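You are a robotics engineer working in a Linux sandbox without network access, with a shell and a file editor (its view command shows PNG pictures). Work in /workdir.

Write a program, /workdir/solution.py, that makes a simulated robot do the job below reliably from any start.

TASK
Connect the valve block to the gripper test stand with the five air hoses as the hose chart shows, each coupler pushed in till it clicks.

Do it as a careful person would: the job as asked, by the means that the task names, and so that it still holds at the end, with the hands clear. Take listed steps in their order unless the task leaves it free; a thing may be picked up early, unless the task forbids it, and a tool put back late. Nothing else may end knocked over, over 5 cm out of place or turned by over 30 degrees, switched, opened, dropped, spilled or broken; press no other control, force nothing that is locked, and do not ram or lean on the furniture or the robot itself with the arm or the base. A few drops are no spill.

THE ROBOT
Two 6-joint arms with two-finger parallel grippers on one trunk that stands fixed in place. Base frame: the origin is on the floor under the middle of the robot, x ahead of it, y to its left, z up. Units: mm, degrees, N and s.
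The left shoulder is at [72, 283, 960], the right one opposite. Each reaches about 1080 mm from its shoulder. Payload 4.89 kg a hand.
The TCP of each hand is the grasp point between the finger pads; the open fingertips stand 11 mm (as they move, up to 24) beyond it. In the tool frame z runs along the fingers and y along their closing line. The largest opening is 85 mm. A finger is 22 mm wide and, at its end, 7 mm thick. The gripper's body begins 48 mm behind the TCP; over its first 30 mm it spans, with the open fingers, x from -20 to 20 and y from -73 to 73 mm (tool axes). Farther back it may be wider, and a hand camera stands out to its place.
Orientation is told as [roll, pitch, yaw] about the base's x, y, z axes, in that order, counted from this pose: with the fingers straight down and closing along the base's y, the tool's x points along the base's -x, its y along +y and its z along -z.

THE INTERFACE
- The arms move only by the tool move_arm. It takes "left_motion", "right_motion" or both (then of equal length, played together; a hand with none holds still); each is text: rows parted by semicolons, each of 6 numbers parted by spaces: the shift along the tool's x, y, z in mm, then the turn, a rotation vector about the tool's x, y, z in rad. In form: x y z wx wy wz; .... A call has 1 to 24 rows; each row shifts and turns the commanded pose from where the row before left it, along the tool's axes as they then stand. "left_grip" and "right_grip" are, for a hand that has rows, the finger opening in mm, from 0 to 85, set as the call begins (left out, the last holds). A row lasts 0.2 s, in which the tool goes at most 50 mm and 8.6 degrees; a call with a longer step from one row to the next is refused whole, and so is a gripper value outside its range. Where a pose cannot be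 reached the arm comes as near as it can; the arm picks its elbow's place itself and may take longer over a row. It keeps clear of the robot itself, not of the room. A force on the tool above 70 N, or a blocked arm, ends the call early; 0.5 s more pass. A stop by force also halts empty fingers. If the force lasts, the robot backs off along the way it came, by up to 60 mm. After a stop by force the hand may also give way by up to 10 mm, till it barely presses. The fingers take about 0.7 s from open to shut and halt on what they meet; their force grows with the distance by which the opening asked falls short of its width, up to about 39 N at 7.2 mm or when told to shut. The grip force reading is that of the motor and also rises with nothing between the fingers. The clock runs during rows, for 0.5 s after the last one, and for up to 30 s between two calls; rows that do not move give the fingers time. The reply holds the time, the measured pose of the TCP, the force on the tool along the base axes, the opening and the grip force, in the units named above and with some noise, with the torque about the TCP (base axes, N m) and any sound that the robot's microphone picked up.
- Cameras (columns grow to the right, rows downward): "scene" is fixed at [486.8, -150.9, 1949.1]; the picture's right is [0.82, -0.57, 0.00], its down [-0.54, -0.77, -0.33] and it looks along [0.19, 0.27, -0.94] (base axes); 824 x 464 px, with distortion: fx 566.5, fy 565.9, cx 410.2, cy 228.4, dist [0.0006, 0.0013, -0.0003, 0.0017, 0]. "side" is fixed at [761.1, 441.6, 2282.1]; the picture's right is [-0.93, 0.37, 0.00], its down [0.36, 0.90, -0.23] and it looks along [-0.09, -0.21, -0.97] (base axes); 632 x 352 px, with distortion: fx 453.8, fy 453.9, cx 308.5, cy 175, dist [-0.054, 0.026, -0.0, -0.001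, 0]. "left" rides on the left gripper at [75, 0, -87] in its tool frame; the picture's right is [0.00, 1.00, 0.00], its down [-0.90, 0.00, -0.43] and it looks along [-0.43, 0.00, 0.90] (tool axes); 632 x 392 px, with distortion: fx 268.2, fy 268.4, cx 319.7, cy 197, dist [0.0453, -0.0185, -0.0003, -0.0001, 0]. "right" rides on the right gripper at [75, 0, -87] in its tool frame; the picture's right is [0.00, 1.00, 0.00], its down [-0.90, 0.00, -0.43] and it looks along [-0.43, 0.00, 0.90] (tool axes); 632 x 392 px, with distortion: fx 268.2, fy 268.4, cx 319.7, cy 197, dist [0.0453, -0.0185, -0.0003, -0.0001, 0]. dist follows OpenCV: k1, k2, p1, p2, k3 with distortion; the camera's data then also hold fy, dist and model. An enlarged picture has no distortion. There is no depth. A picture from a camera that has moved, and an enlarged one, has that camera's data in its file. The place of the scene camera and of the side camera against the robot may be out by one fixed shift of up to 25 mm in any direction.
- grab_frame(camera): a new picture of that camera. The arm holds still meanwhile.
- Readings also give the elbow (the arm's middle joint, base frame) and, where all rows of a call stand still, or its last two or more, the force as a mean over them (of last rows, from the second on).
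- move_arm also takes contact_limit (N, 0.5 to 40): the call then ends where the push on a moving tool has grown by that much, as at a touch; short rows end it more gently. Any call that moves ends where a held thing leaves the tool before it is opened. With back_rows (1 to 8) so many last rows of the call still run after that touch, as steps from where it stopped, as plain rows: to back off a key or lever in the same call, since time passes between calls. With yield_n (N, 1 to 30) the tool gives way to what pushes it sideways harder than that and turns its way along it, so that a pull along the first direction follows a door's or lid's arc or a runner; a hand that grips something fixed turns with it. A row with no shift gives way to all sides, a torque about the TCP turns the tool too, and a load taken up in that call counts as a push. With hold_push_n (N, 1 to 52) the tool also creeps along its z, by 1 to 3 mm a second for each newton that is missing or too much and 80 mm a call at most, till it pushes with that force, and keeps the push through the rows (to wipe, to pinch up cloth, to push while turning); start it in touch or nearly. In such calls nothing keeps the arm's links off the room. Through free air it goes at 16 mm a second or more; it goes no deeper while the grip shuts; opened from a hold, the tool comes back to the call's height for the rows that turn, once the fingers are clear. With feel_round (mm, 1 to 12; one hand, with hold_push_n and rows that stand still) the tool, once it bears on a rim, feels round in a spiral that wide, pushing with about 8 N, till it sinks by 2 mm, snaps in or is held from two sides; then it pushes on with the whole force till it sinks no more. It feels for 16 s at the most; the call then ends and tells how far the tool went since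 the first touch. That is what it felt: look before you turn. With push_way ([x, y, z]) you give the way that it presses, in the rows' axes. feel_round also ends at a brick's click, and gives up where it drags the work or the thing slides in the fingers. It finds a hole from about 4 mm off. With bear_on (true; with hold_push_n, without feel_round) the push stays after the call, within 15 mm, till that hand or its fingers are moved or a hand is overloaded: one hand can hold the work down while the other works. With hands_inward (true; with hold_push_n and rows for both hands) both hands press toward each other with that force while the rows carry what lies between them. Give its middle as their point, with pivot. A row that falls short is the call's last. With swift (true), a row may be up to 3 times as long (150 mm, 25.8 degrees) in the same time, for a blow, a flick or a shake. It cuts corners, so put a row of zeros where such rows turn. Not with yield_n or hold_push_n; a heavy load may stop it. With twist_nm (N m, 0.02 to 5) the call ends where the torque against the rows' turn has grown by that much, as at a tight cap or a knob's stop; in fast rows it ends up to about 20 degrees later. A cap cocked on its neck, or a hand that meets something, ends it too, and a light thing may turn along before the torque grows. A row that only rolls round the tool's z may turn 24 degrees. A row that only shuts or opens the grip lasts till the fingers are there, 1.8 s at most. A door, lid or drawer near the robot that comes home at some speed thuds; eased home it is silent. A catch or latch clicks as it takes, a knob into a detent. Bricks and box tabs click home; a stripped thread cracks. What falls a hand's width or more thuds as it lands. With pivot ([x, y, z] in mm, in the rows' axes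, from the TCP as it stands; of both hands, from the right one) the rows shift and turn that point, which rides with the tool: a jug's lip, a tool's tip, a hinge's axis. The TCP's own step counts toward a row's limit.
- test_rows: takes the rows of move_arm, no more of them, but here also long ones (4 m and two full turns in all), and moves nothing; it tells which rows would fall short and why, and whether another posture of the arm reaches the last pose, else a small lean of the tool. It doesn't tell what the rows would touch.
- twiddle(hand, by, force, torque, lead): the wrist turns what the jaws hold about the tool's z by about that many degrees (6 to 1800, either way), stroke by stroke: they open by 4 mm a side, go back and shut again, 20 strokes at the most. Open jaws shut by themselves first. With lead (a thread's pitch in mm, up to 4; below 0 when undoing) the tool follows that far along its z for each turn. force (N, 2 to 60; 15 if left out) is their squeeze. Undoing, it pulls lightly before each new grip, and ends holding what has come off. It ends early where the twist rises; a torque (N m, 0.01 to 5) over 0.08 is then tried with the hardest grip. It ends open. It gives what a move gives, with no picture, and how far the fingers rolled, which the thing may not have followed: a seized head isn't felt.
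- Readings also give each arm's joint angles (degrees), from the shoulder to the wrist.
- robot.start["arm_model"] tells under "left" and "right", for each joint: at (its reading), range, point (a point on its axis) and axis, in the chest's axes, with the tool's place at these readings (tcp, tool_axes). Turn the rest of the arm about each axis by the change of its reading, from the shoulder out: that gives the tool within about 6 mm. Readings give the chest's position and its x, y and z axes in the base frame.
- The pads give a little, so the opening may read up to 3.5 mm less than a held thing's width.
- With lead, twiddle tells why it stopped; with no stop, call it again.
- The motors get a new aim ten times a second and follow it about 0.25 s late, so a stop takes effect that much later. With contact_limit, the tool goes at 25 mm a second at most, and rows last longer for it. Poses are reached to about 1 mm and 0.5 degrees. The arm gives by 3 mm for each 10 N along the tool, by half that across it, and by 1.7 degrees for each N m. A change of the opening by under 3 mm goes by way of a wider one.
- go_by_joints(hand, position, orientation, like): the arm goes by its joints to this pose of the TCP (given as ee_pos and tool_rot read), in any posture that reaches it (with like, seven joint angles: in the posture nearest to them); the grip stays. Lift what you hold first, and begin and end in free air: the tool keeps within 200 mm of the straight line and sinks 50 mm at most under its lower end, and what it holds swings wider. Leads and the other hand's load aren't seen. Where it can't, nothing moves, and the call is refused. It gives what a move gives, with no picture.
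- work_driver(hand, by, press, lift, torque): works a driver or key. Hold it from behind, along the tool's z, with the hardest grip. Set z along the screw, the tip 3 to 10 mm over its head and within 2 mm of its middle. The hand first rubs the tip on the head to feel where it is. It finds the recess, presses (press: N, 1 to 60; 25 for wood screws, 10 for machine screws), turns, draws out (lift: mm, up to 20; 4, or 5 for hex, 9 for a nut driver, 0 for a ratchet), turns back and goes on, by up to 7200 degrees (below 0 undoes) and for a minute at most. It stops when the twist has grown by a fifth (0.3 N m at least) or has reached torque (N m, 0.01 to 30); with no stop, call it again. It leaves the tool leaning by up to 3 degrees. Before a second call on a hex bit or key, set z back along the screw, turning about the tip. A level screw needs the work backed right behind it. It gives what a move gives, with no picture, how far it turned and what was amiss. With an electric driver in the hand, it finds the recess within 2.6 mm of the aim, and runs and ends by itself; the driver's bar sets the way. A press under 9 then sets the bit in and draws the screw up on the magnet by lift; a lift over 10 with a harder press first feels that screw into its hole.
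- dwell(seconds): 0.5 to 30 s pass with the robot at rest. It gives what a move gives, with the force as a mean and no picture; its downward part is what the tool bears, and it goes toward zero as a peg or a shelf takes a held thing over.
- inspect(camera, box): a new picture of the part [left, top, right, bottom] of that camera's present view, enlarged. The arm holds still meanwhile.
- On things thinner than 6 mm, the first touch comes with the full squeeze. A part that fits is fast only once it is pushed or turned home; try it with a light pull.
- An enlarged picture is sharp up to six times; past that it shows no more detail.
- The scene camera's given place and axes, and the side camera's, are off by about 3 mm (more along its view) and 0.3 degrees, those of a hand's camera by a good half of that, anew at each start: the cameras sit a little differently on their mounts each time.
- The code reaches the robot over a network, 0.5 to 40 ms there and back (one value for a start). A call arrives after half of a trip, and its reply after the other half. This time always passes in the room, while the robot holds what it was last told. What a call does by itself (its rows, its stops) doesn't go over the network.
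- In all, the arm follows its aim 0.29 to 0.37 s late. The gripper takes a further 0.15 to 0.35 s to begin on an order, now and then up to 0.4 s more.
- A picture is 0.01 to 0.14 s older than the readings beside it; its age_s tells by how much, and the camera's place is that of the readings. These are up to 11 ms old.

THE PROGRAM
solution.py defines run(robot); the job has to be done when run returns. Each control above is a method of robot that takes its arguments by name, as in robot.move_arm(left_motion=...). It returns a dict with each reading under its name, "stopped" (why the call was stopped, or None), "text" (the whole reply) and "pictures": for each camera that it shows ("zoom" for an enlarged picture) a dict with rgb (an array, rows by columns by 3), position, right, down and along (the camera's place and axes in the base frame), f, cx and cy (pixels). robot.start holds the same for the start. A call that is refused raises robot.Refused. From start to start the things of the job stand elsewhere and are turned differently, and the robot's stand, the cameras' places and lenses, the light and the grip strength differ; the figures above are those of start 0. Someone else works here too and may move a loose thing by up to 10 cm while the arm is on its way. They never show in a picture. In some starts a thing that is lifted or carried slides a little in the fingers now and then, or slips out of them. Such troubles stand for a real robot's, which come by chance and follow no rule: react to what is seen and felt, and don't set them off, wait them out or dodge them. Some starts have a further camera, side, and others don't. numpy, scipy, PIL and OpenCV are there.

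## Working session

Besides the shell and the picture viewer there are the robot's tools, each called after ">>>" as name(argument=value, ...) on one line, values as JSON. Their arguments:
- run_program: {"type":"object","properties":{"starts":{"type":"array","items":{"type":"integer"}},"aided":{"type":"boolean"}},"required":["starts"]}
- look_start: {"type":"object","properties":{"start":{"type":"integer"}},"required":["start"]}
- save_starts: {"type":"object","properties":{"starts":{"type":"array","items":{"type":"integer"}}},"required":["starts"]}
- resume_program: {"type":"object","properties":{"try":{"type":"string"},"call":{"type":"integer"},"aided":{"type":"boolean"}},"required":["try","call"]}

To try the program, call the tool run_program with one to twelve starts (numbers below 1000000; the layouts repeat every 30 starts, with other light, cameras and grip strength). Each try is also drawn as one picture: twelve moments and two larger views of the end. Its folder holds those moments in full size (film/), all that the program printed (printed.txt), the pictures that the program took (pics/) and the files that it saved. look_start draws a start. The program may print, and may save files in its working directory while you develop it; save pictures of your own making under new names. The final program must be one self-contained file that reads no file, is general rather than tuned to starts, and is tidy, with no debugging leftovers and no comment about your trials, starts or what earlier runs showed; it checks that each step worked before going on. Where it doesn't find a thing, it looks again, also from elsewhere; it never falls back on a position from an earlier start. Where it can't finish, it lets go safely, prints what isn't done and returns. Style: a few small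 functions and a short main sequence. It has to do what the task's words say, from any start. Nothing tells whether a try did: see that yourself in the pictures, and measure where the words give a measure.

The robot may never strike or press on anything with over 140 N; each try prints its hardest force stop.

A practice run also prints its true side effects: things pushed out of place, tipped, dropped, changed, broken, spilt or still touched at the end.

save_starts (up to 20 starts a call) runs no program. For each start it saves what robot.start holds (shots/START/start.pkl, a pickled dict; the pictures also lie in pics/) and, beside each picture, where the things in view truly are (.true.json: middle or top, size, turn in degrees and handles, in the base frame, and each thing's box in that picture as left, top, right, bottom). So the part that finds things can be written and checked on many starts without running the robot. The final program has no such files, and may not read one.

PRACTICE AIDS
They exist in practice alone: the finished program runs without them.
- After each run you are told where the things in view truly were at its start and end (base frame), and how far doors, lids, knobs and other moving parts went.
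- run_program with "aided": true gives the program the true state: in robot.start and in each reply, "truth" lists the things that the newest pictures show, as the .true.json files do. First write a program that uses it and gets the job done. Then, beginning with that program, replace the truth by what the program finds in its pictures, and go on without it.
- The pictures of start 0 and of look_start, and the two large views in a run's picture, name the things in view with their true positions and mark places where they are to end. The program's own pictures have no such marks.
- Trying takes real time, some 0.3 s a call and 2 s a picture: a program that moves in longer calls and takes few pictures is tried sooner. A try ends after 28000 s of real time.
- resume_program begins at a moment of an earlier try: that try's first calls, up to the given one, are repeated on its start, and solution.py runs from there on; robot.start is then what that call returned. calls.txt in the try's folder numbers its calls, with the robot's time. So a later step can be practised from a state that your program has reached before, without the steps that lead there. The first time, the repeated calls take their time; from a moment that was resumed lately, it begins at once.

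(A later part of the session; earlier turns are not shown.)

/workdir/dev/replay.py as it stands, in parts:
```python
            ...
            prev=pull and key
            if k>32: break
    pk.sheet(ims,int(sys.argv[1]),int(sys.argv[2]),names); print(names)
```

>>> run_program(starts=[120,128,129,130,134,135,140,142,144,145,146,149])

```text
start 120: the program ran to its end; ended at 846 s after 382 calls; force stops 0; side effects: none; picture: runs/021_start120/film.png
truly, at the start (base frame, mm): green air hose middle [738.0, 338.0, 863.0]; green coupler middle [830.0, 435.0, 866.0], turned -59.0 degrees; green coupler middle [867.0, 373.0, 866.0], turned -59.0 degrees; red air hose middle [678.0, 174.0, 863.0]; red coupler middle [794.0, 240.0, 866.0], turned -74.0 degrees; red coupler middle [810.0, 171.0, 866.0], turned -83.0 degrees; black air hose middle [667.0, 88.0, 864.0]; black coupler middle [799.0, 99.0, 866.0], turned -99.0 degrees; black coupler middle [786.0, 28.0, 866.0], turned -103.0 degrees; blue air hose middle [549.0, -38.0, 862.0]; blue coupler middle [672.0, 13.0, 866.0], turned -83.0 degrees; blue coupler middle [681.0, -58.0, 866.0], turned -83.0 degrees; yellow air hose middle [761.0, -315.0, 863.0]; yellow coupler middle [865.0, -231.0, 866.0], turned -67.0 degrees; yellow coupler middle [893.0, -298.0, 866.0], turned -67.0 degrees; beige lamp supply middle [740.0, -480.0, 1015.0], turned -90.0 degrees
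truly, at the end (base frame, mm): green air hose middle [730.0, 16.0, 891.0]; green coupler middle [832.0, 170.0, 910.0], turned -90.0 degrees; green coupler middle [832.0, -140.0, 910.0], turned -90.0 degrees; red air hose middle [732.0, 136.0, 885.0]; red coupler middle [832.0, 290.0, 909.0], turned -91.0 degrees; red coupler middle [832.0, -20.0, 910.0], turned -90.0 degrees; black air hose middle [713.0, 35.0, 881.0]; black coupler middle [832.0, 130.0, 910.0], turned -90.0 degrees; black coupler middle [832.0, -60.0, 910.0], turned -90.0 degrees; blue air hose middle [716.0, 134.0, 885.0]; blue coupler middle [832.0, 250.0, 910.0], turned -90.0 degrees; blue coupler middle [832.0, 20.0, 910.0], turned -90.0 degrees; yellow air hose middle [730.0, 54.0, 891.0]; yellow coupler middle [831.0, 210.0, 911.0], turned -89.0 degrees; yellow coupler middle [832.0, -100.0, 910.0], turned -90.0 degrees
All five hoses are connected as the chart shows.

start 128: the program ran to its end; ended at 726 s after 338 calls; force stops 0; side effects: none; picture: runs/021_start128/film.png
truly, at the start (base frame, mm): green air hose middle [711.0, 308.0, 863.0]; green coupler middle [809.0, 398.0, 866.0], turned -63.0 degrees; green coupler middle [841.0, 333.0, 866.0], turned -63.0 degrees; red air hose middle [672.0, 314.0, 865.0]; red coupler middle [800.0, 281.0, 866.0], turned -117.0 degrees; red coupler middle [764.0, 217.0, 866.0], turned -122.0 degrees; black air hose middle [670.0, 67.0, 863.0]; black coupler middle [799.0, 101.0, 866.0], turned -91.0 degrees; black coupler middle [798.0, 29.0, 866.0], turned -91.0 degrees; blue air hose middle [563.0, -108.0, 863.0]; blue coupler middle [665.0, -24.0, 866.0], turned -66.0 degrees; blue coupler middle [696.0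, -89.0, 866.0], turned -66.0 degrees; yellow air hose middle [698.0, -117.0, 863.0]; yellow coupler middle [825.0, -157.0, 866.0], turned -122.0 degrees; yellow coupler middle [786.0, -218.0, 866.0], turned -122.0 degrees
truly, at the end (base frame, mm): green air hose middle [730.0, 16.0, 890.0]; green coupler middle [832.0, 170.0, 910.0], turned -90.0 degrees; green coupler middle [832.0, -140.0, 910.0], turned -90.0 degrees; red air hose middle [732.0, 134.0, 885.0]; red coupler middle [832.0, 290.0, 910.0], turned -90.0 degrees; red coupler middle [832.0, -20.0, 910.0], turned -90.0 degrees; black air hose middle [714.0, 35.0, 879.0]; black coupler middle [831.0, 130.0, 909.0], turned -90.0 degrees; black coupler middle [832.0, -60.0, 910.0], turned -90.0 degrees; blue air hose middle [716.0, 135.0, 885.0]; blue coupler middle [832.0, 250.0, 910.0], turned -90.0 degrees; blue coupler middle [831.0, 20.0, 911.0], turned -91.0 degrees; yellow air hose middle [730.0, 54.0, 890.0]; yellow coupler middle [832.0, 210.0, 910.0], turned -90.0 degrees; yellow coupler middle [832.0, -100.0, 910.0], turned -90.0 degrees
All five hoses are connected as the chart shows.

start 129: the program ran to its end; ended at 734 s after 329 calls; force stops 0; side effects: none; picture: runs/021_start129/film.png
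truly, at the start (base frame, mm): green air hose middle [709.0, 412.0, 863.0]; green coupler middle [836.0, 452.0, 866.0], turned -88.0 degrees; green coupler middle [838.0, 380.0, 866.0], turned -88.0 degrees; red air hose middle [623.0, 225.0, 863.0]; red coupler middle [742.0, 284.0, 866.0], turned -79.0 degrees; red coupler middle [756.0, 213.0, 866.0], turned -79.0 degrees; black air hose middle [675.0, 18.0, 863.0]; black coupler middle [800.0, 68.0, 866.0], turned -90.0 degrees; black coupler middle [800.0, -4.0, 866.0], turned -90.0 degrees; blue air hose middle [527.0, 0.0, 862.0]; blue coupler middle [640.0, 72.0, 866.0], turned -73.0 degrees; blue coupler middle [660.0, 3.0, 866.0], turned -73.0 degrees; yellow air hose middle [666.0, -273.0, 863.0]; yellow coupler middle [747.0, -168.0, 866.0], turned -53.0 degrees; yellow coupler middle [790.0, -225.0, 866.0], turned -53.0 degrees
truly, at the end (base frame, mm): green air hose middle [731.0, 16.0, 889.0]; green coupler middle [832.0, 170.0, 910.0], turned -90.0 degrees; green coupler middle [832.0, -140.0, 910.0], turned -90.0 degrees; red air hose middle [731.0, 135.0, 888.0]; red coupler middle [832.0, 290.0, 910.0], turned -89.0 degrees; red coupler middle [832.0, -20.0, 910.0], turned -90.0 degrees; black air hose middle [714.0, 34.0, 880.0]; black coupler middle [832.0, 130.0, 910.0], turned -90.0 degrees; black coupler middle [832.0, -60.0, 910.0], turned -90.0 degrees; blue air hose middle [717.0, 131.0, 885.0]; blue coupler middle [832.0, 250.0, 910.0], turned -90.0 degrees; blue coupler middle [831.0, 20.0, 911.0], turned -91.0 degrees; yellow air hose middle [730.0, 55.0, 889.0]; yellow coupler middle [832.0, 210.0, 911.0], turned -89.0 degrees; yellow coupler middle [832.0, -100.0, 910.0],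 turned -90.0 degrees
All five hoses are connected as the chart shows.

start 130: the program ran to its end; ended at 1089 s after 507 calls; force stops 0; side effects: none; picture: runs/021_start130/film.png
truly, at the start (base frame, mm): green air hose middle [710.0, 429.0, 863.0]; green coupler middle [843.0, 419.0, 866.0], turned -110.0 degrees; green coupler middle [818.0, 351.0, 866.0], turned -110.0 degrees; red air hose middle [592.0, 211.0, 864.0]; red coupler middle [699.0, 291.0, 866.0], turned -69.0 degrees; red coupler middle [725.0, 224.0, 866.0], turned -69.0 degrees; black air hose middle [601.0, 132.0, 863.0]; black coupler middle [729.0, 93.0, 866.0], turned -123.0 degrees; black coupler middle [689.0, 33.0, 866.0], turned -123.0 degrees; blue air hose middle [556.0, -131.0, 863.0]; blue coupler middle [655.0, -42.0, 866.0], turned -64.0 degrees; blue coupler middle [687.0, -107.0, 866.0], turned -64.0 degrees; yellow air hose middle [642.0, -138.0, 867.0]; yellow coupler middle [771.0, -170.0, 866.0], turned -121.0 degrees; yellow coupler middle [734.0, -231.0, 866.0], turned -121.0 degrees
truly, at the end (base frame, mm): green air hose middle [680.0, 22.0, 891.0]; green coupler middle [780.0, 170.0, 910.0], turned -89.0 degrees; green coupler middle [782.0, -140.0, 910.0], turned -91.0 degrees; red air hose middle [682.0, 134.0, 884.0]; red coupler middle [782.0, 290.0, 910.0], turned -89.0 degrees; red coupler middle [782.0, -20.0, 910.0], turned -90.0 degrees; black air hose middle [664.0, 36.0, 878.0]; black coupler middle [780.0, 129.0, 910.0], turned -87.0 degrees; black coupler middle [782.0, -60.0, 909.0], turned -90.0 degrees; blue air hose middle [666.0, 134.0, 884.0]; blue coupler middle [782.0, 250.0, 910.0], turned -89.0 degrees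; blue coupler middle [782.0, 20.0, 910.0], turned -90.0 degrees; yellow air hose middle [680.0, 51.0, 887.0]; yellow coupler middle [782.0, 210.0, 910.0], turned -89.0 degrees; yellow coupler middle [781.0, -100.0, 909.0], turned -92.0 degrees; beige lamp supply middle [690.0, -480.0, 1015.0], turned -90.0 degrees
All five hoses are connected as the chart shows.

start 134: the program ran to its end; ended at 793 s after 378 calls; force stops 0; side effects: none; picture: runs/021_start134/film.png
truly, at the start (base frame, mm): green air hose middle [744.0, 387.0, 863.0]; green coupler middle [864.0, 444.0, 866.0], turned -80.0 degrees; green coupler middle [876.0, 373.0, 866.0], turned -80.0 degrees; red air hose middle [642.0, 176.0, 864.0]; red coupler middle [765.0, 223.0, 866.0], turned -84.0 degrees; red coupler middle [773.0, 152.0, 866.0], turned -84.0 degrees; black air hose middle [597.0, 131.0, 863.0]; black coupler middle [725.0, 98.0, 866.0], turned -120.0 degrees; black coupler middle [690.0, 35.0, 866.0], turned -119.0 degrees; blue air hose middle [675.0, -57.0, 863.0]; blue coupler middle [789.0, 12.0, 866.0], turned -74.0 degrees; blue coupler middle [808.0, -57.0, 866.0], turned -74.0 degrees; yellow air hose middle [562.0, -180.0, 863.0]; yellow coupler middle [693.0, -201.0, 866.0], turned -115.0 degrees; yellow coupler middle [663.0, -267.0, 866.0], turned -115.0 degrees
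truly, at the end (base frame, mm): green air hose middle [730.0, 16.0, 891.0]; green coupler middle [832.0, 170.0, 910.0], turned -90.0 degrees; green coupler middle [832.0, -140.0, 910.0], turned -90.0 degrees; red air hose middle [731.0, 133.0, 888.0]; red coupler middle [832.0, 290.0, 910.0], turned -89.0 degrees; red coupler middle [832.0, -20.0, 910.0], turned -90.0 degrees; black air hose middle [720.0, 66.0, 881.0]; black coupler middle [832.0, 130.0, 910.0], turned -90.0 degrees; black coupler middle [831.0, -59.0, 909.0], turned -93.0 degrees; blue air hose middle [719.0, 118.0, 884.0]; blue coupler middle [832.0, 250.0, 910.0], turned -90.0 degrees; blue coupler middle [832.0, 20.0, 910.0], turned -90.0 degrees; yellow air hose middle [730.0, 54.0, 890.0]; yellow coupler middle [832.0, 210.0, 910.0], turned -90.0 degrees; yellow coupler middle [832.0, -100.0, 910.0], turned -90.0 degrees
All five hoses are connected as the chart shows.

start 135: the program ran to its end; ended at 2548 s after 1149 calls; force stops 0; side effects: air blue a on the floor; air blue b on the floor; picture: runs/021_start135/film.png
truly, at the start (base frame, mm): green air hose middle [757.0, 370.0, 863.0]; green coupler middle [852.0, 461.0, 866.0], turned -63.0 degrees; green coupler middle [884.0, 397.0, 866.0], turned -63.0 degrees; red air hose middle [662.0, 343.0, 863.0]; red coupler middle [794.0, 359.0, 866.0], turned -99.0 degrees; red coupler middle [783.0, 288.0, 866.0], turned -99.0 degrees; black air hose middle [600.0, 48.0, 863.0]; black coupler middle [704.0, 131.0, 866.0], turned -67.0 degrees; black coupler middle [732.0, 65.0, 866.0], turned -67.0 degrees; blue air hose middle [602.0, -172.0, 863.0]; blue coupler middle [682.0, -67.0, 866.0], turned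 -53.0 degrees; blue coupler middle [725.0, -124.0, 866.0], turned -53.0 degrees; yellow air hose middle [756.0, -257.0, 863.0]; yellow coupler middle [889.0, -244.0, 866.0], turned -100.0 degrees; yellow coupler middle [876.0, -315.0, 866.0], turned -100.0 degrees; beige lamp supply middle [740.0, -480.0, 1015.0], turned -90.0 degrees
truly, at the end (base frame, mm): green air hose middle [677.0, 166.0, 880.0]; green coupler middle [832.0, 170.0, 910.0], turned -90.0 degrees; green coupler middle [756.0, 91.0, 868.0], turned -124.0 degrees; red air hose middle [746.0, 133.0, 893.0]; red coupler middle [829.0, 289.0, 909.0], turned -86.0 degrees; red coupler middle [832.0, -20.0, 910.0], turned -91.0 degrees; black air hose middle [715.0, 37.0, 878.0]; black coupler middle [832.0, 130.0, 910.0], turned -90.0 degrees; black coupler middle [832.0, -60.0, 910.0], turned -91.0 degrees; blue air hose middle [338.0, 278.0, 10.0]; blue coupler middle [345.0, 147.0, 8.0], turned 159.0 degrees; blue coupler middle [361.0, 178.0, 6.0], turned -141.0 degrees; yellow air hose middle [736.0, 53.0, 883.0]; yellow coupler middle [832.0, 210.0, 910.0], turned -89.0 degrees; yellow coupler middle [831.0, -100.0, 910.0], turned -91.0 degrees
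Stopped, as too many moves went wrong.  Not plugged in: blue at the test stand, blue at the valve block, green at the test stand.

start 140: the program ran to its end; ended at 974 s after 452 calls; force stops 0; side effects: none; picture: runs/021_start140/film.png
truly, at the start (base frame, mm): green air hose middle [700.0, 313.0, 864.0]; green coupler middle [791.0, 409.0, 866.0], turned -58.0 degrees; green coupler middle [828.0, 348.0, 866.0], turned -63.0 degrees; red air hose middle [663.0, 226.0, 863.0]; red coupler middle [793.0, 261.0, 866.0], turned -91.0 degrees; red coupler middle [790.0, 192.0, 866.0], turned -87.0 degrees; black air hose middle [594.0, 148.0, 864.0]; black coupler middle [707.0, 220.0, 866.0], turned -75.0 degrees; black coupler middle [727.0, 148.0, 866.0], turned -74.0 degrees; blue air hose middle [640.0, -28.0, 863.0]; blue coupler middle [772.0, -12.0, 866.0], turned -99.0 degrees; blue coupler middle [761.0, -83.0, 866.0], turned -99.0 degrees; yellow air hose middle [606.0, -257.0, 863.0]; yellow coupler middle [724.0, -195.0, 866.0], turned -78.0 degrees; yellow coupler middle [739.0, -266.0, 866.0], turned -78.0 degrees
truly, at the end (base frame, mm): green air hose middle [730.0, 17.0, 892.0]; green coupler middle [832.0, 170.0, 910.0], turned -90.0 degrees; green coupler middle [832.0, -140.0, 910.0], turned -90.0 degrees; red air hose middle [733.0, 142.0, 884.0]; red coupler middle [832.0, 290.0, 910.0], turned -90.0 degrees; red coupler middle [832.0, -20.0, 910.0], turned -91.0 degrees; black air hose middle [718.0, 55.0, 880.0]; black coupler middle [830.0, 129.0, 909.0], turned -89.0 degrees; black coupler middle [832.0, -60.0, 910.0], turned -91.0 degrees; blue air hose middle [727.0, 106.0, 886.0]; blue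 coupler middle [832.0, 249.0, 909.0], turned -89.0 degrees; blue coupler middle [832.0, 20.0, 910.0], turned -90.0 degrees; yellow air hose middle [730.0, 58.0, 890.0]; yellow coupler middle [832.0, 210.0, 910.0], turned -89.0 degrees; yellow coupler middle [832.0, -100.0, 910.0], turned -91.0 degrees
All five hoses are connected as the chart shows.

start 142: the program ran to its end; ended at 1791 s after 765 calls; force stops 0; side effects: none; picture: runs/021_start142/film.png
truly, at the start (base frame, mm): green air hose middle [667.0, 349.0, 864.0]; green coupler middle [772.0, 425.0, 866.0], turned -70.0 degrees; green coupler middle [802.0, 360.0, 866.0], turned -69.0 degrees; red air hose middle [613.0, 272.0, 863.0]; red coupler middle [744.0, 254.0, 866.0], turned -109.0 degrees; red coupler middle [718.0, 188.0, 866.0], turned -117.0 degrees; black air hose middle [601.0, 75.0, 863.0]; black coupler middle [733.0, 88.0, 866.0], turned -100.0 degrees; black coupler middle [721.0, 19.0, 866.0], turned -98.0 degrees; blue air hose middle [669.0, -40.0, 863.0]; blue coupler middle [789.0, 18.0, 866.0], turned -76.0 degrees; blue coupler middle [801.0, -52.0, 866.0], turned -80.0 degrees; yellow air hose middle [597.0, -269.0, 863.0]; yellow coupler middle [707.0, -194.0, 866.0], turned -71.0 degrees; yellow coupler middle [730.0, -262.0, 866.0], turned -71.0 degrees
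truly, at the end (base frame, mm): green air hose middle [720.0, 75.0, 897.0]; green coupler middle [831.0, 170.0, 910.0], turned -90.0 degrees; green coupler middle [730.0, -88.0, 867.0], turned 24.0 degrees; red air hose middle [759.0, 120.0, 895.0]; red coupler middle [832.0, 289.0, 910.0], turned -88.0 degrees; red coupler middle [832.0, -20.0, 909.0], turned -91.0 degrees; black air hose middle [742.0, 92.0, 892.0]; black coupler middle [832.0, 130.0, 910.0], turned -90.0 degrees; black coupler middle [831.0, -59.0, 910.0], turned -92.0 degrees; blue air hose middle [743.0, 113.0, 898.0]; blue coupler middle [832.0, 249.0, 910.0], turned -88.0 degrees; blue coupler middle [831.0, 20.0, 910.0], turned -89.0 degrees; yellow air hose middle [739.0, 41.0, 879.0]; yellow coupler middle [831.0, 209.0, 910.0], turned -88.0 degrees; yellow coupler middle [831.0, -100.0, 909.0], turned -91.0 degrees
Stopped, as too many moves went wrong.  Not plugged in: green at the test stand.

start 144: the program ran to its end; ended at 802 s after 361 calls; force stops 0; side effects: none; picture: runs/021_start144/film.png
truly, at the start (base frame, mm): green air hose middle [763.0, 402.0, 863.0]; green coupler middle [891.0, 440.0, 866.0], turned -89.0 degrees; green coupler middle [892.0, 368.0, 866.0], turned -89.0 degrees; red air hose middle [591.0, 188.0, 863.0]; red coupler middle [706.0, 254.0, 866.0], turned -75.0 degrees; red coupler middle [724.0, 185.0, 866.0], turned -75.0 degrees; black air hose middle [625.0, 90.0, 863.0]; black coupler middle [748.0, 141.0, 866.0], turned -83.0 degrees; black coupler middle [757.0, 70.0, 866.0], turned -83.0 degrees; blue air hose middle [620.0, -121.0, 863.0]; blue coupler middle [743.0, -51.0, 866.0], turned -74.0 degrees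; blue coupler middle [744.0, -123.0, 866.0], turned -74.0 degrees; yellow air hose middle [569.0, -227.0, 863.0]; yellow coupler middle [675.0, -170.0, 866.0], turned -84.0 degrees; yellow coupler middle [714.0, -236.0, 866.0], turned -85.0 degrees
truly, at the end (base frame, mm): green air hose middle [731.0, 15.0, 889.0]; green coupler middle [832.0, 170.0, 910.0], turned -90.0 degrees; green coupler middle [832.0, -140.0, 910.0], turned -90.0 degrees; red air hose middle [731.0, 135.0, 887.0]; red coupler middle [832.0, 290.0, 910.0], turned -90.0 degrees; red coupler middle [832.0, -20.0, 910.0], turned -91.0 degrees; black air hose middle [713.0, 35.0, 880.0]; black coupler middle [832.0, 130.0, 910.0], turned -90.0 degrees; black coupler middle [831.0, -60.0, 909.0], turned -91.0 degrees; blue air hose middle [717.0, 134.0, 884.0]; blue coupler middle [832.0, 250.0, 910.0], turned -90.0 degrees; blue coupler middle [832.0, 20.0, 910.0], turned -90.0 degrees; yellow air hose middle [731.0, 52.0, 889.0]; yellow coupler middle [832.0, 210.0, 911.0], turned -89.0 degrees; yellow coupler middle [832.0, -100.0, 910.0], turned -90.0 degrees
All five hoses are connected as the chart shows.

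start 145: the program ran to its end; ended at 926 s after 422 calls; force stops 0; side effects: none; picture: runs/021_start145/film.png
truly, at the start (base frame, mm): green air hose middle [726.0, 485.0, 863.0]; green coupler middle [859.0, 499.0, 866.0], turned -100.0 degrees; green coupler middle [846.0, 428.0, 866.0], turned -100.0 degrees; red air hose middle [654.0, 282.0, 863.0]; red coupler middle [786.0, 341.0, 866.0], turned -79.0 degrees; red coupler middle [771.0, 278.0, 866.0], turned -70.0 degrees; black air hose middle [686.0, 186.0, 864.0]; black coupler middle [811.0, 152.0, 866.0], turned -119.0 degrees; black coupler middle [789.0, 105.0, 866.0], turned -115.0 degrees; blue air hose middle [560.0, 73.0, 863.0]; blue coupler middle [683.0, 123.0, 866.0], turned -84.0 degrees; blue coupler middle [691.0, 52.0, 866.0], turned -84.0 degrees; yellow air hose middle [722.0, -274.0, 863.0]; yellow coupler middle [829.0, -195.0, 866.0], turned -70.0 degrees; yellow coupler middle [855.0, -263.0, 866.0], turned -70.0 degrees
truly, at the end (base frame, mm): green air hose middle [732.0, 70.0, 892.0]; green coupler middle [832.0, -90.0, 910.0], turned 90.0 degrees; green coupler middle [832.0, 220.0, 910.0], turned 90.0 degrees; red air hose middle [734.0, 185.0, 881.0]; red coupler middle [832.0, 340.0, 910.0], turned -89.0 degrees; red coupler middle [831.0, 30.0, 909.0], turned -91.0 degrees; black air hose middle [713.0, 86.0, 880.0]; black coupler middle [832.0, 180.0, 910.0], turned -90.0 degrees; black coupler middle [832.0, -10.0, 910.0], turned -90.0 degrees; blue air hose middle [722.0, 176.0, 888.0]; blue coupler middle [832.0, 300.0, 910.0], turned -90.0 degrees; blue coupler middle [830.0, 70.0, 910.0], turned -89.0 degrees; yellow air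 hose middle [730.0, 104.0, 891.0]; yellow coupler middle [832.0, 259.0, 910.0], turned -88.0 degrees; yellow coupler middle [832.0, -50.0, 910.0], turned -91.0 degrees
All five hoses are connected as the chart shows.

start 146: the program ran to its end; ended at 764 s after 339 calls; force stops 0; side effects: none; picture: runs/021_start146/film.png
truly, at the start (base frame, mm): green air hose middle [602.0, 347.0, 863.0]; green coupler middle [730.0, 387.0, 866.0], turned -88.0 degrees; green coupler middle [732.0, 315.0, 866.0], turned -88.0 degrees; red air hose middle [617.0, 157.0, 863.0]; red coupler middle [735.0, 218.0, 866.0], turned -79.0 degrees; red coupler middle [750.0, 148.0, 866.0], turned -79.0 degrees; black air hose middle [541.0, 135.0, 863.0]; black coupler middle [672.0, 162.0, 866.0], turned -95.0 degrees; black coupler middle [666.0, 88.0, 866.0], turned -94.0 degrees; blue air hose middle [617.0, 59.0, 864.0]; blue coupler middle [745.0, 87.0, 866.0], turned -93.0 degrees; blue coupler middle [741.0, 15.0, 866.0], turned -93.0 degrees; yellow air hose middle [672.0, -163.0, 863.0]; yellow coupler middle [803.0, -137.0, 866.0], turned -95.0 degrees; yellow coupler middle [797.0, -209.0, 866.0], turned -95.0 degrees
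truly, at the end (base frame, mm): green air hose middle [731.0, 16.0, 889.0]; green coupler middle [832.0, 170.0, 910.0], turned -90.0 degrees; green coupler middle [832.0, -140.0, 910.0], turned -90.0 degrees; red air hose middle [732.0, 134.0, 888.0]; red coupler middle [832.0, 290.0, 910.0], turned -90.0 degrees; red coupler middle [832.0, -20.0, 910.0], turned -90.0 degrees; black air hose middle [722.0, 23.0, 890.0]; black coupler middle [832.0, 130.0, 910.0], turned -90.0 degrees; black coupler middle [832.0, -60.0, 910.0], turned -90.0 degrees; blue air hose middle [722.0, 130.0, 886.0]; blue coupler middle [832.0, 250.0, 910.0], turned -90.0 degrees; blue coupler middle [832.0, 20.0, 910.0], turned -90.0 degrees; yellow air hose middle [732.0, 49.0, 887.0]; yellow coupler middle [832.0, 210.0, 910.0], turned -90.0 degrees; yellow coupler middle [832.0, -100.0, 910.0], turned -90.0 degrees
All five hoses are connected as the chart shows.

start 149: the program ran to its end; ended at 714 s after 340 calls; force stops 0; side effects: none; picture: runs/021_start149/film.png
truly, at the start (base frame, mm): green air hose middle [544.0, 526.0, 863.0]; green coupler middle [676.0, 538.0, 866.0], turned -100.0 degrees; green coupler middle [663.0, 467.0, 866.0], turned -100.0 degrees; red air hose middle [531.0, 297.0, 863.0]; red coupler middle [648.0, 359.0, 866.0], turned -78.0 degrees; red coupler middle [664.0, 289.0, 866.0], turned -78.0 degrees; black air hose middle [473.0, 174.0, 863.0]; black coupler middle [598.0, 218.0, 866.0], turned -86.0 degrees; black coupler middle [603.0, 146.0, 866.0], turned -86.0 degrees; blue air hose middle [578.0, 94.0, 863.0]; blue coupler middle [703.0, 145.0, 866.0], turned -87.0 degrees; blue coupler middle [707.0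, 73.0, 866.0], turned -87.0 degrees; yellow air hose middle [526.0, -154.0, 863.0]; yellow coupler middle [632.0, -74.0, 866.0], turned -69.0 degrees; yellow coupler middle [659.0, -141.0, 866.0], turned -69.0 degrees
truly, at the end (base frame, mm): green air hose middle [630.0, 116.0, 891.0]; green coupler middle [732.0, 270.0, 910.0], turned -90.0 degrees; green coupler middle [732.0, -40.0, 910.0], turned -90.0 degrees; red air hose middle [632.0, 235.0, 887.0]; red coupler middle [732.0, 390.0, 910.0], turned -90.0 degrees; red coupler middle [732.0, 80.0, 910.0], turned -90.0 degrees; black air hose middle [613.0, 137.0, 881.0]; black coupler middle [732.0, 230.0, 910.0], turned -90.0 degrees; black coupler middle [732.0, 40.0, 910.0], turned -91.0 degrees; blue air hose middle [617.0, 228.0, 883.0]; blue coupler middle [732.0, 350.0, 910.0], turned -90.0 degrees; blue coupler middle [732.0, 120.0, 910.0], turned -90.0 degrees; yellow air hose middle [630.0, 154.0, 890.0]; yellow coupler middle [732.0, 310.0, 910.0], turned -90.0 degrees; yellow coupler middle [732.0, 0.0, 910.0], turned -90.0 degrees; beige lamp supply middle [640.0, -380.0, 1015.0], turned -90.0 degrees
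All five hoses are connected as the chart shows.
```

```bash
cd /workdir; python dev/sm.py 021; python dev/replay.py 4 480 021_start135:0,1,2,3,4,5,6,7,8,9,10,11,12,13,14,15
```

```text
021_start120  B0s1s' K0P1P R1s0P1P B1P0P Y0h0s'1h1P0r0Po G1h1s0P1P | {} | seated 10 0.76 OK
021_start128  B0r K0P1P R0P1P B1r1r0P1P Y0s1P'0P G1h1s0P1P | {} | seated 10 0.72 OK
021_start129  B1s0s K0P B1r K1P R0P1P B1r'1Po0P Y0s1s0P1P G1s0P1P | {} | seated 10 0.73 OK
021_start130  B0s K0P1Poccccc R0P1P Y0s1Po B1r1P0P G1h1s0Po1P___ Y0h*!0h'*!0h*!0h*!0h*!0h*!0h'*0h__0h'__0P!0r!_0s*c0r0r0P | {'the fingers met something': 6, 'it does not lie as expected': 2} | seated 10 0.82 OK
021_start134  R1s B1s K0P1r(slip)!1P B0s R0P1h'1P B1P0P Y0s1P0r!0h0P G1h1s0P1P | {'it slipped out of the fingers': 1, 'the fingers met something': 1} | seated 10 0.72 OK
021_start135  K0P1P Y0h0s'1h1P0P R0r0r0P1P!1r! B0h R1P!1r! B0s R1P!1r! B0P R1P!1r! B1h1h!1h!1h!1h! R1r! G1s R1h1r1r1r1r1h!1r1h!1r1P G1h B1h1h1h1h1h!1h1h1h1h1h1h1h1h1h1h1h1h1h1h1h(pop) G0P(thud) | {'the fingers met something': 6, 'it does not lie as expected': 10} | seated 7 0.2 Stopped, as too many moves went wrong.  Not plugged in: blue at the test stand, blue at the valve block, green at the test stand.
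021_start140  B1s K0P1r(slip)!1h1r!1h1P B0s R0P1P B0r1P0h! Y0s1h1P0P B0h0r0Pfoccccc G1h1h1s0P1P | {'it slipped out of the fingers': 2, 'the fingers met something': 1} | seated 10 0.78 OK
021_start142  B1s'!1r'(slip)!1h K1r'0P1P R0P1P B0r(slip)!0h0r1P0Po Y0s1s1P'0Pc G1s1r!0P1r'!_1r'!1h1r'!1h!_1h!_1r'!1h!_1s'*!1r'*1r'1r'1h!1r'1h!1r'1h!1r'1h!1r'1h!1h!1r'1h!1r'1r'1h!1r'1r'1h!1r'1h!1r'1h!1r'1h! | {'the fingers met something': 2, 'it slipped out of the fingers': 2, 'it does not lie as expected': 20} | seated 0 0 Stopped, as too many moves went wrong.  Not plugged in: green at the test stand.
021_start144  B0s K0P1P R0P1P B0r1r!1h'0P1P Y0s1P0Po G1h1s0P1P | {'the fingers met something': 1} | seated 10 0.79 OK
021_start145  B0s1s K0P1P R0P1Po B1P0P Y0h0s1h1P0P G1s0P1h1rc1h(pop)1r!0r0P1h'1P | {'it does not lie as expected': 1} | seated 19 0.26 OK
021_start146  R1s K0h1r(slip)!0Poc1r1P R0s B0P1P Y0s1s0P1P R0P1P G1s0P1P | {'it slipped out of the fingers': 1} | seated 10 0.73 OK
021_start149  K1h0P1r1P R0s B1s0s0Poc1h1P R0P1P Y0s1P0P G1s0P1P | {} | seated 10 0.77 OK
['35:0', '35:1', '35:2', '35:3', '35:4', '35:5', '35:6', '35:7', '35:8', '35:9', '35:10', '35:11', '35:12', '35:13', '35:14', '35:15']
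```

View /workdir/v/x.png

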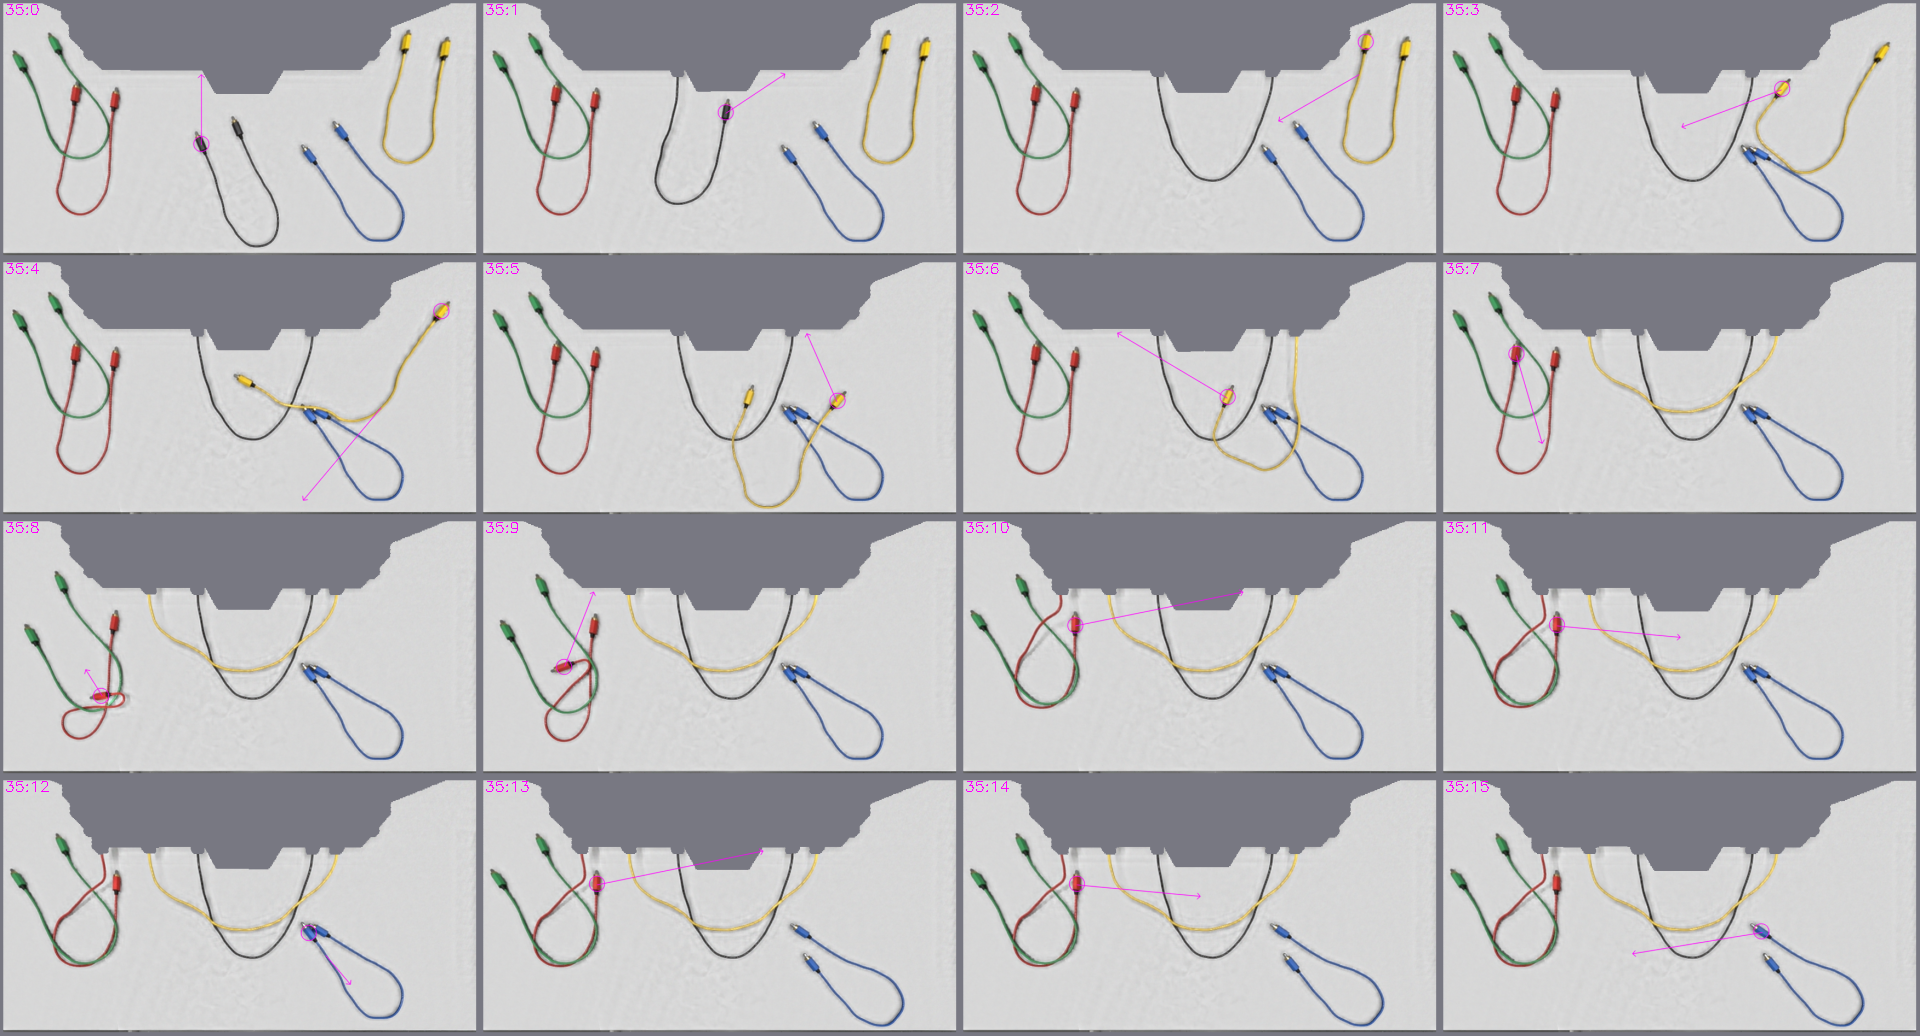

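```bash
cd /workdir; sed -i 's/if k>32: break/if k>70: break/' dev/replay.py; python dev/replay.py 4 480 021_start135:16,19,22,23,24,27,28,29,30,31,33,36,38,39,40,41,42,46,52,58; cp v/x.png v/a.png;  python dev/replay.py 4 480 021_start142:0,2,3,4,5,6,8,9,10,11,12,13,14,15,16,17,18,19,20,22; awk '/^MOVE 10 /,/^MOVE 12 /' runs/021_start135/log.txt | cut -c1-200
```

```text
['35:16', '35:19', '35:22', '35:23', '35:24', '35:27', '35:28', '35:29', '35:30', '35:31', '35:33', '35:36', '35:38', '35:39', '35:40', '35:41', '35:42', '35:46', '35:52', '35:58']
['42:0', '42:2', '42:3', '42:4', '42:5', '42:6', '42:8', '42:9', '42:10', '42:11', '42:12', '42:13', '42:14', '42:15', '42:16', '42:17', '42:18', '42:19', '42:20', '42:22']
MOVE 10 ('red', 1) left [766.9 286.6 865.9] -1 behind 2.0 6 0 0 raised 0 to None red blue green 
  [208] t=477 l rows=10 {'left_grip': 20.0} [767.5, 286.7, 1003.3] [-0.3, -6.3, -0.9] f [0.73, 0.76, -0.34] w 20.2 0.0 head pan, tilt: [1.4, 40.8]
  [209] picture 53 left None
   closer [766.9 287.7 865.9] -3 was [766.9 286.6 865.9] -1 room 10.0 was 13.0 gap 28.5
  [210] t=480 l rows=7  [764.4, 287.6, 903.4] [-0.2, -6.4, -3.1] f [-0.4, -0.6, 1.1] w 20.2 0.0 head pan, tilt: [1.4, 40.8]
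  [211] t=481 l rows=2  [765.6, 287.5, 900.0] [-0.2, -6.4, -3.1] f [1.0, -0.4, 2.0] w 20.2 0.1 head pan, tilt: [1.4, 40.8]
  [212] t=483 l rows=12 {'contact_limit': 3} [766.8, 286.2, 889.8] [-0.1, -6.7, -3.1] f [2.3, -0.8, 3.1] w 20.2 0.2 head pan, tilt: [1.4, 40.8] stopped in row 9 (left hand): the force on the tool chan
   down [ 1.9 -1.6  4.9 -0.1  0.7 -0.1]
TROUBLE the fingers met something
  [213] t=487 l rows=13 {'contact_limit': 4} [765.8, 285.5, 950.0] [-0.2, -6.6, -3.1] f [-1.2, 1.4, -0.4] w 20.2 0.1 head pan, tilt: [1.4, 40.8]
  [214] t=490 l rows=12 {'contact_limit': 4} [766.4, 285.9, 1004.4] [-0.2, -6.6, -3.1] f [-0.5, -0.1, 0.1] w 20.2 0.1 head pan, tilt: [1.4, 40.8]
  [215] t=492 l rows=10 {'left_grip': 4} [659.6, 61.9, 1225.3] [0.0, 5.0, -0.1] f [-1.42, -0.4, 1.06] w 4.0 0.0 head pan, tilt: [1.4, 40.8]
  [216] picture 54 left [0, 0, 330, 290]
  [217] picture 55 left [302, 0, 632, 290]
ENDS red1:769,284,-1 green0:775,461,37 green1:838,382,27 blue0:679,-68,37 blue1:682,-87,61
MOVE 11 ('red', 1) left [766.9 283.6 865.9] -1 behind 2.0 0 0 0 raised 3.6 to (array([746.3,  59.5, 865.9]), -73, 64.0) red blue green 
  [218] t=499 l rows=10 {'left_grip': 20.0} [768.5, 281.6, 1006.8] [-0.1, 0.4, -0.7] f [0.54, 0.26, -0.42] w 20.0 0.1 head pan, tilt: [1.4, 40.8]
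  [219] picture 56 left None
   closer [767.9 285.6 865.9] -1 was [766.9 283.6 865.9] -1 room 10.0 was 20.5 gap 24.2
  [220] t=501 l rows=7  [765.6, 285.3, 906.1] [0.0, 0.4, -0.7] f [1.6, 0.3, 1.1] w 20.0 0.1 head pan, tilt: [1.4, 40.8]
  [221] t=502 l rows=2  [767.8, 286.5, 903.2] [0.0, 0.4, -0.7] f [0.2, -0.4, -0.7] w 20.0 0.0 head pan, tilt: [1.4, 40.8]
  [222] t=505 l rows=14 {'contact_limit': 3} [769.7, 287.5, 892.2] [0.0, 0.3, -0.7] f [0.5, 0.1, 1.6] w 20.0 0.1 head pan, tilt: [1.4, 40.8] stopped in row 10 (left hand): the force on the tool change
   down [ 1.8  1.9  4.7  0.3 -0.3  0. ]
TROUBLE the fingers met something
  [223] t=510 l rows=24 {'contact_limit': 4} [769.2, 286.2, 1003.9] [0.0, 0.4, -0.7] f [-0.1, -0.1, -0.4] w 20.0 0.1 head pan, tilt: [1.4, 40.8]
  [224] t=513 l rows=10 {'left_grip': 4} [657.9, 63.7, 1225.3] [-0.3, 4.9, -0.3] f [-0.82, -0.55, 0.48] w 3.9 0.1 head pan, tilt: [1.4, 40.8]
  [225] picture 57 left [0, 0, 330, 290]
  [226] picture 58 left [302, 0, 632, 290]
ENDS red1:769,284,-2 green0:776,461,36 green1:838,382,26 blue0:679,-67,39 blue1:683,-86,60
MOVE 12 ('blue', 0) left [638.6 -96.9 865.9] 33 behind 50.0 0 0 -180 raised 0 to (array([ 584.9, -141.8,  865.9]), 39, 8) red blue green 
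```

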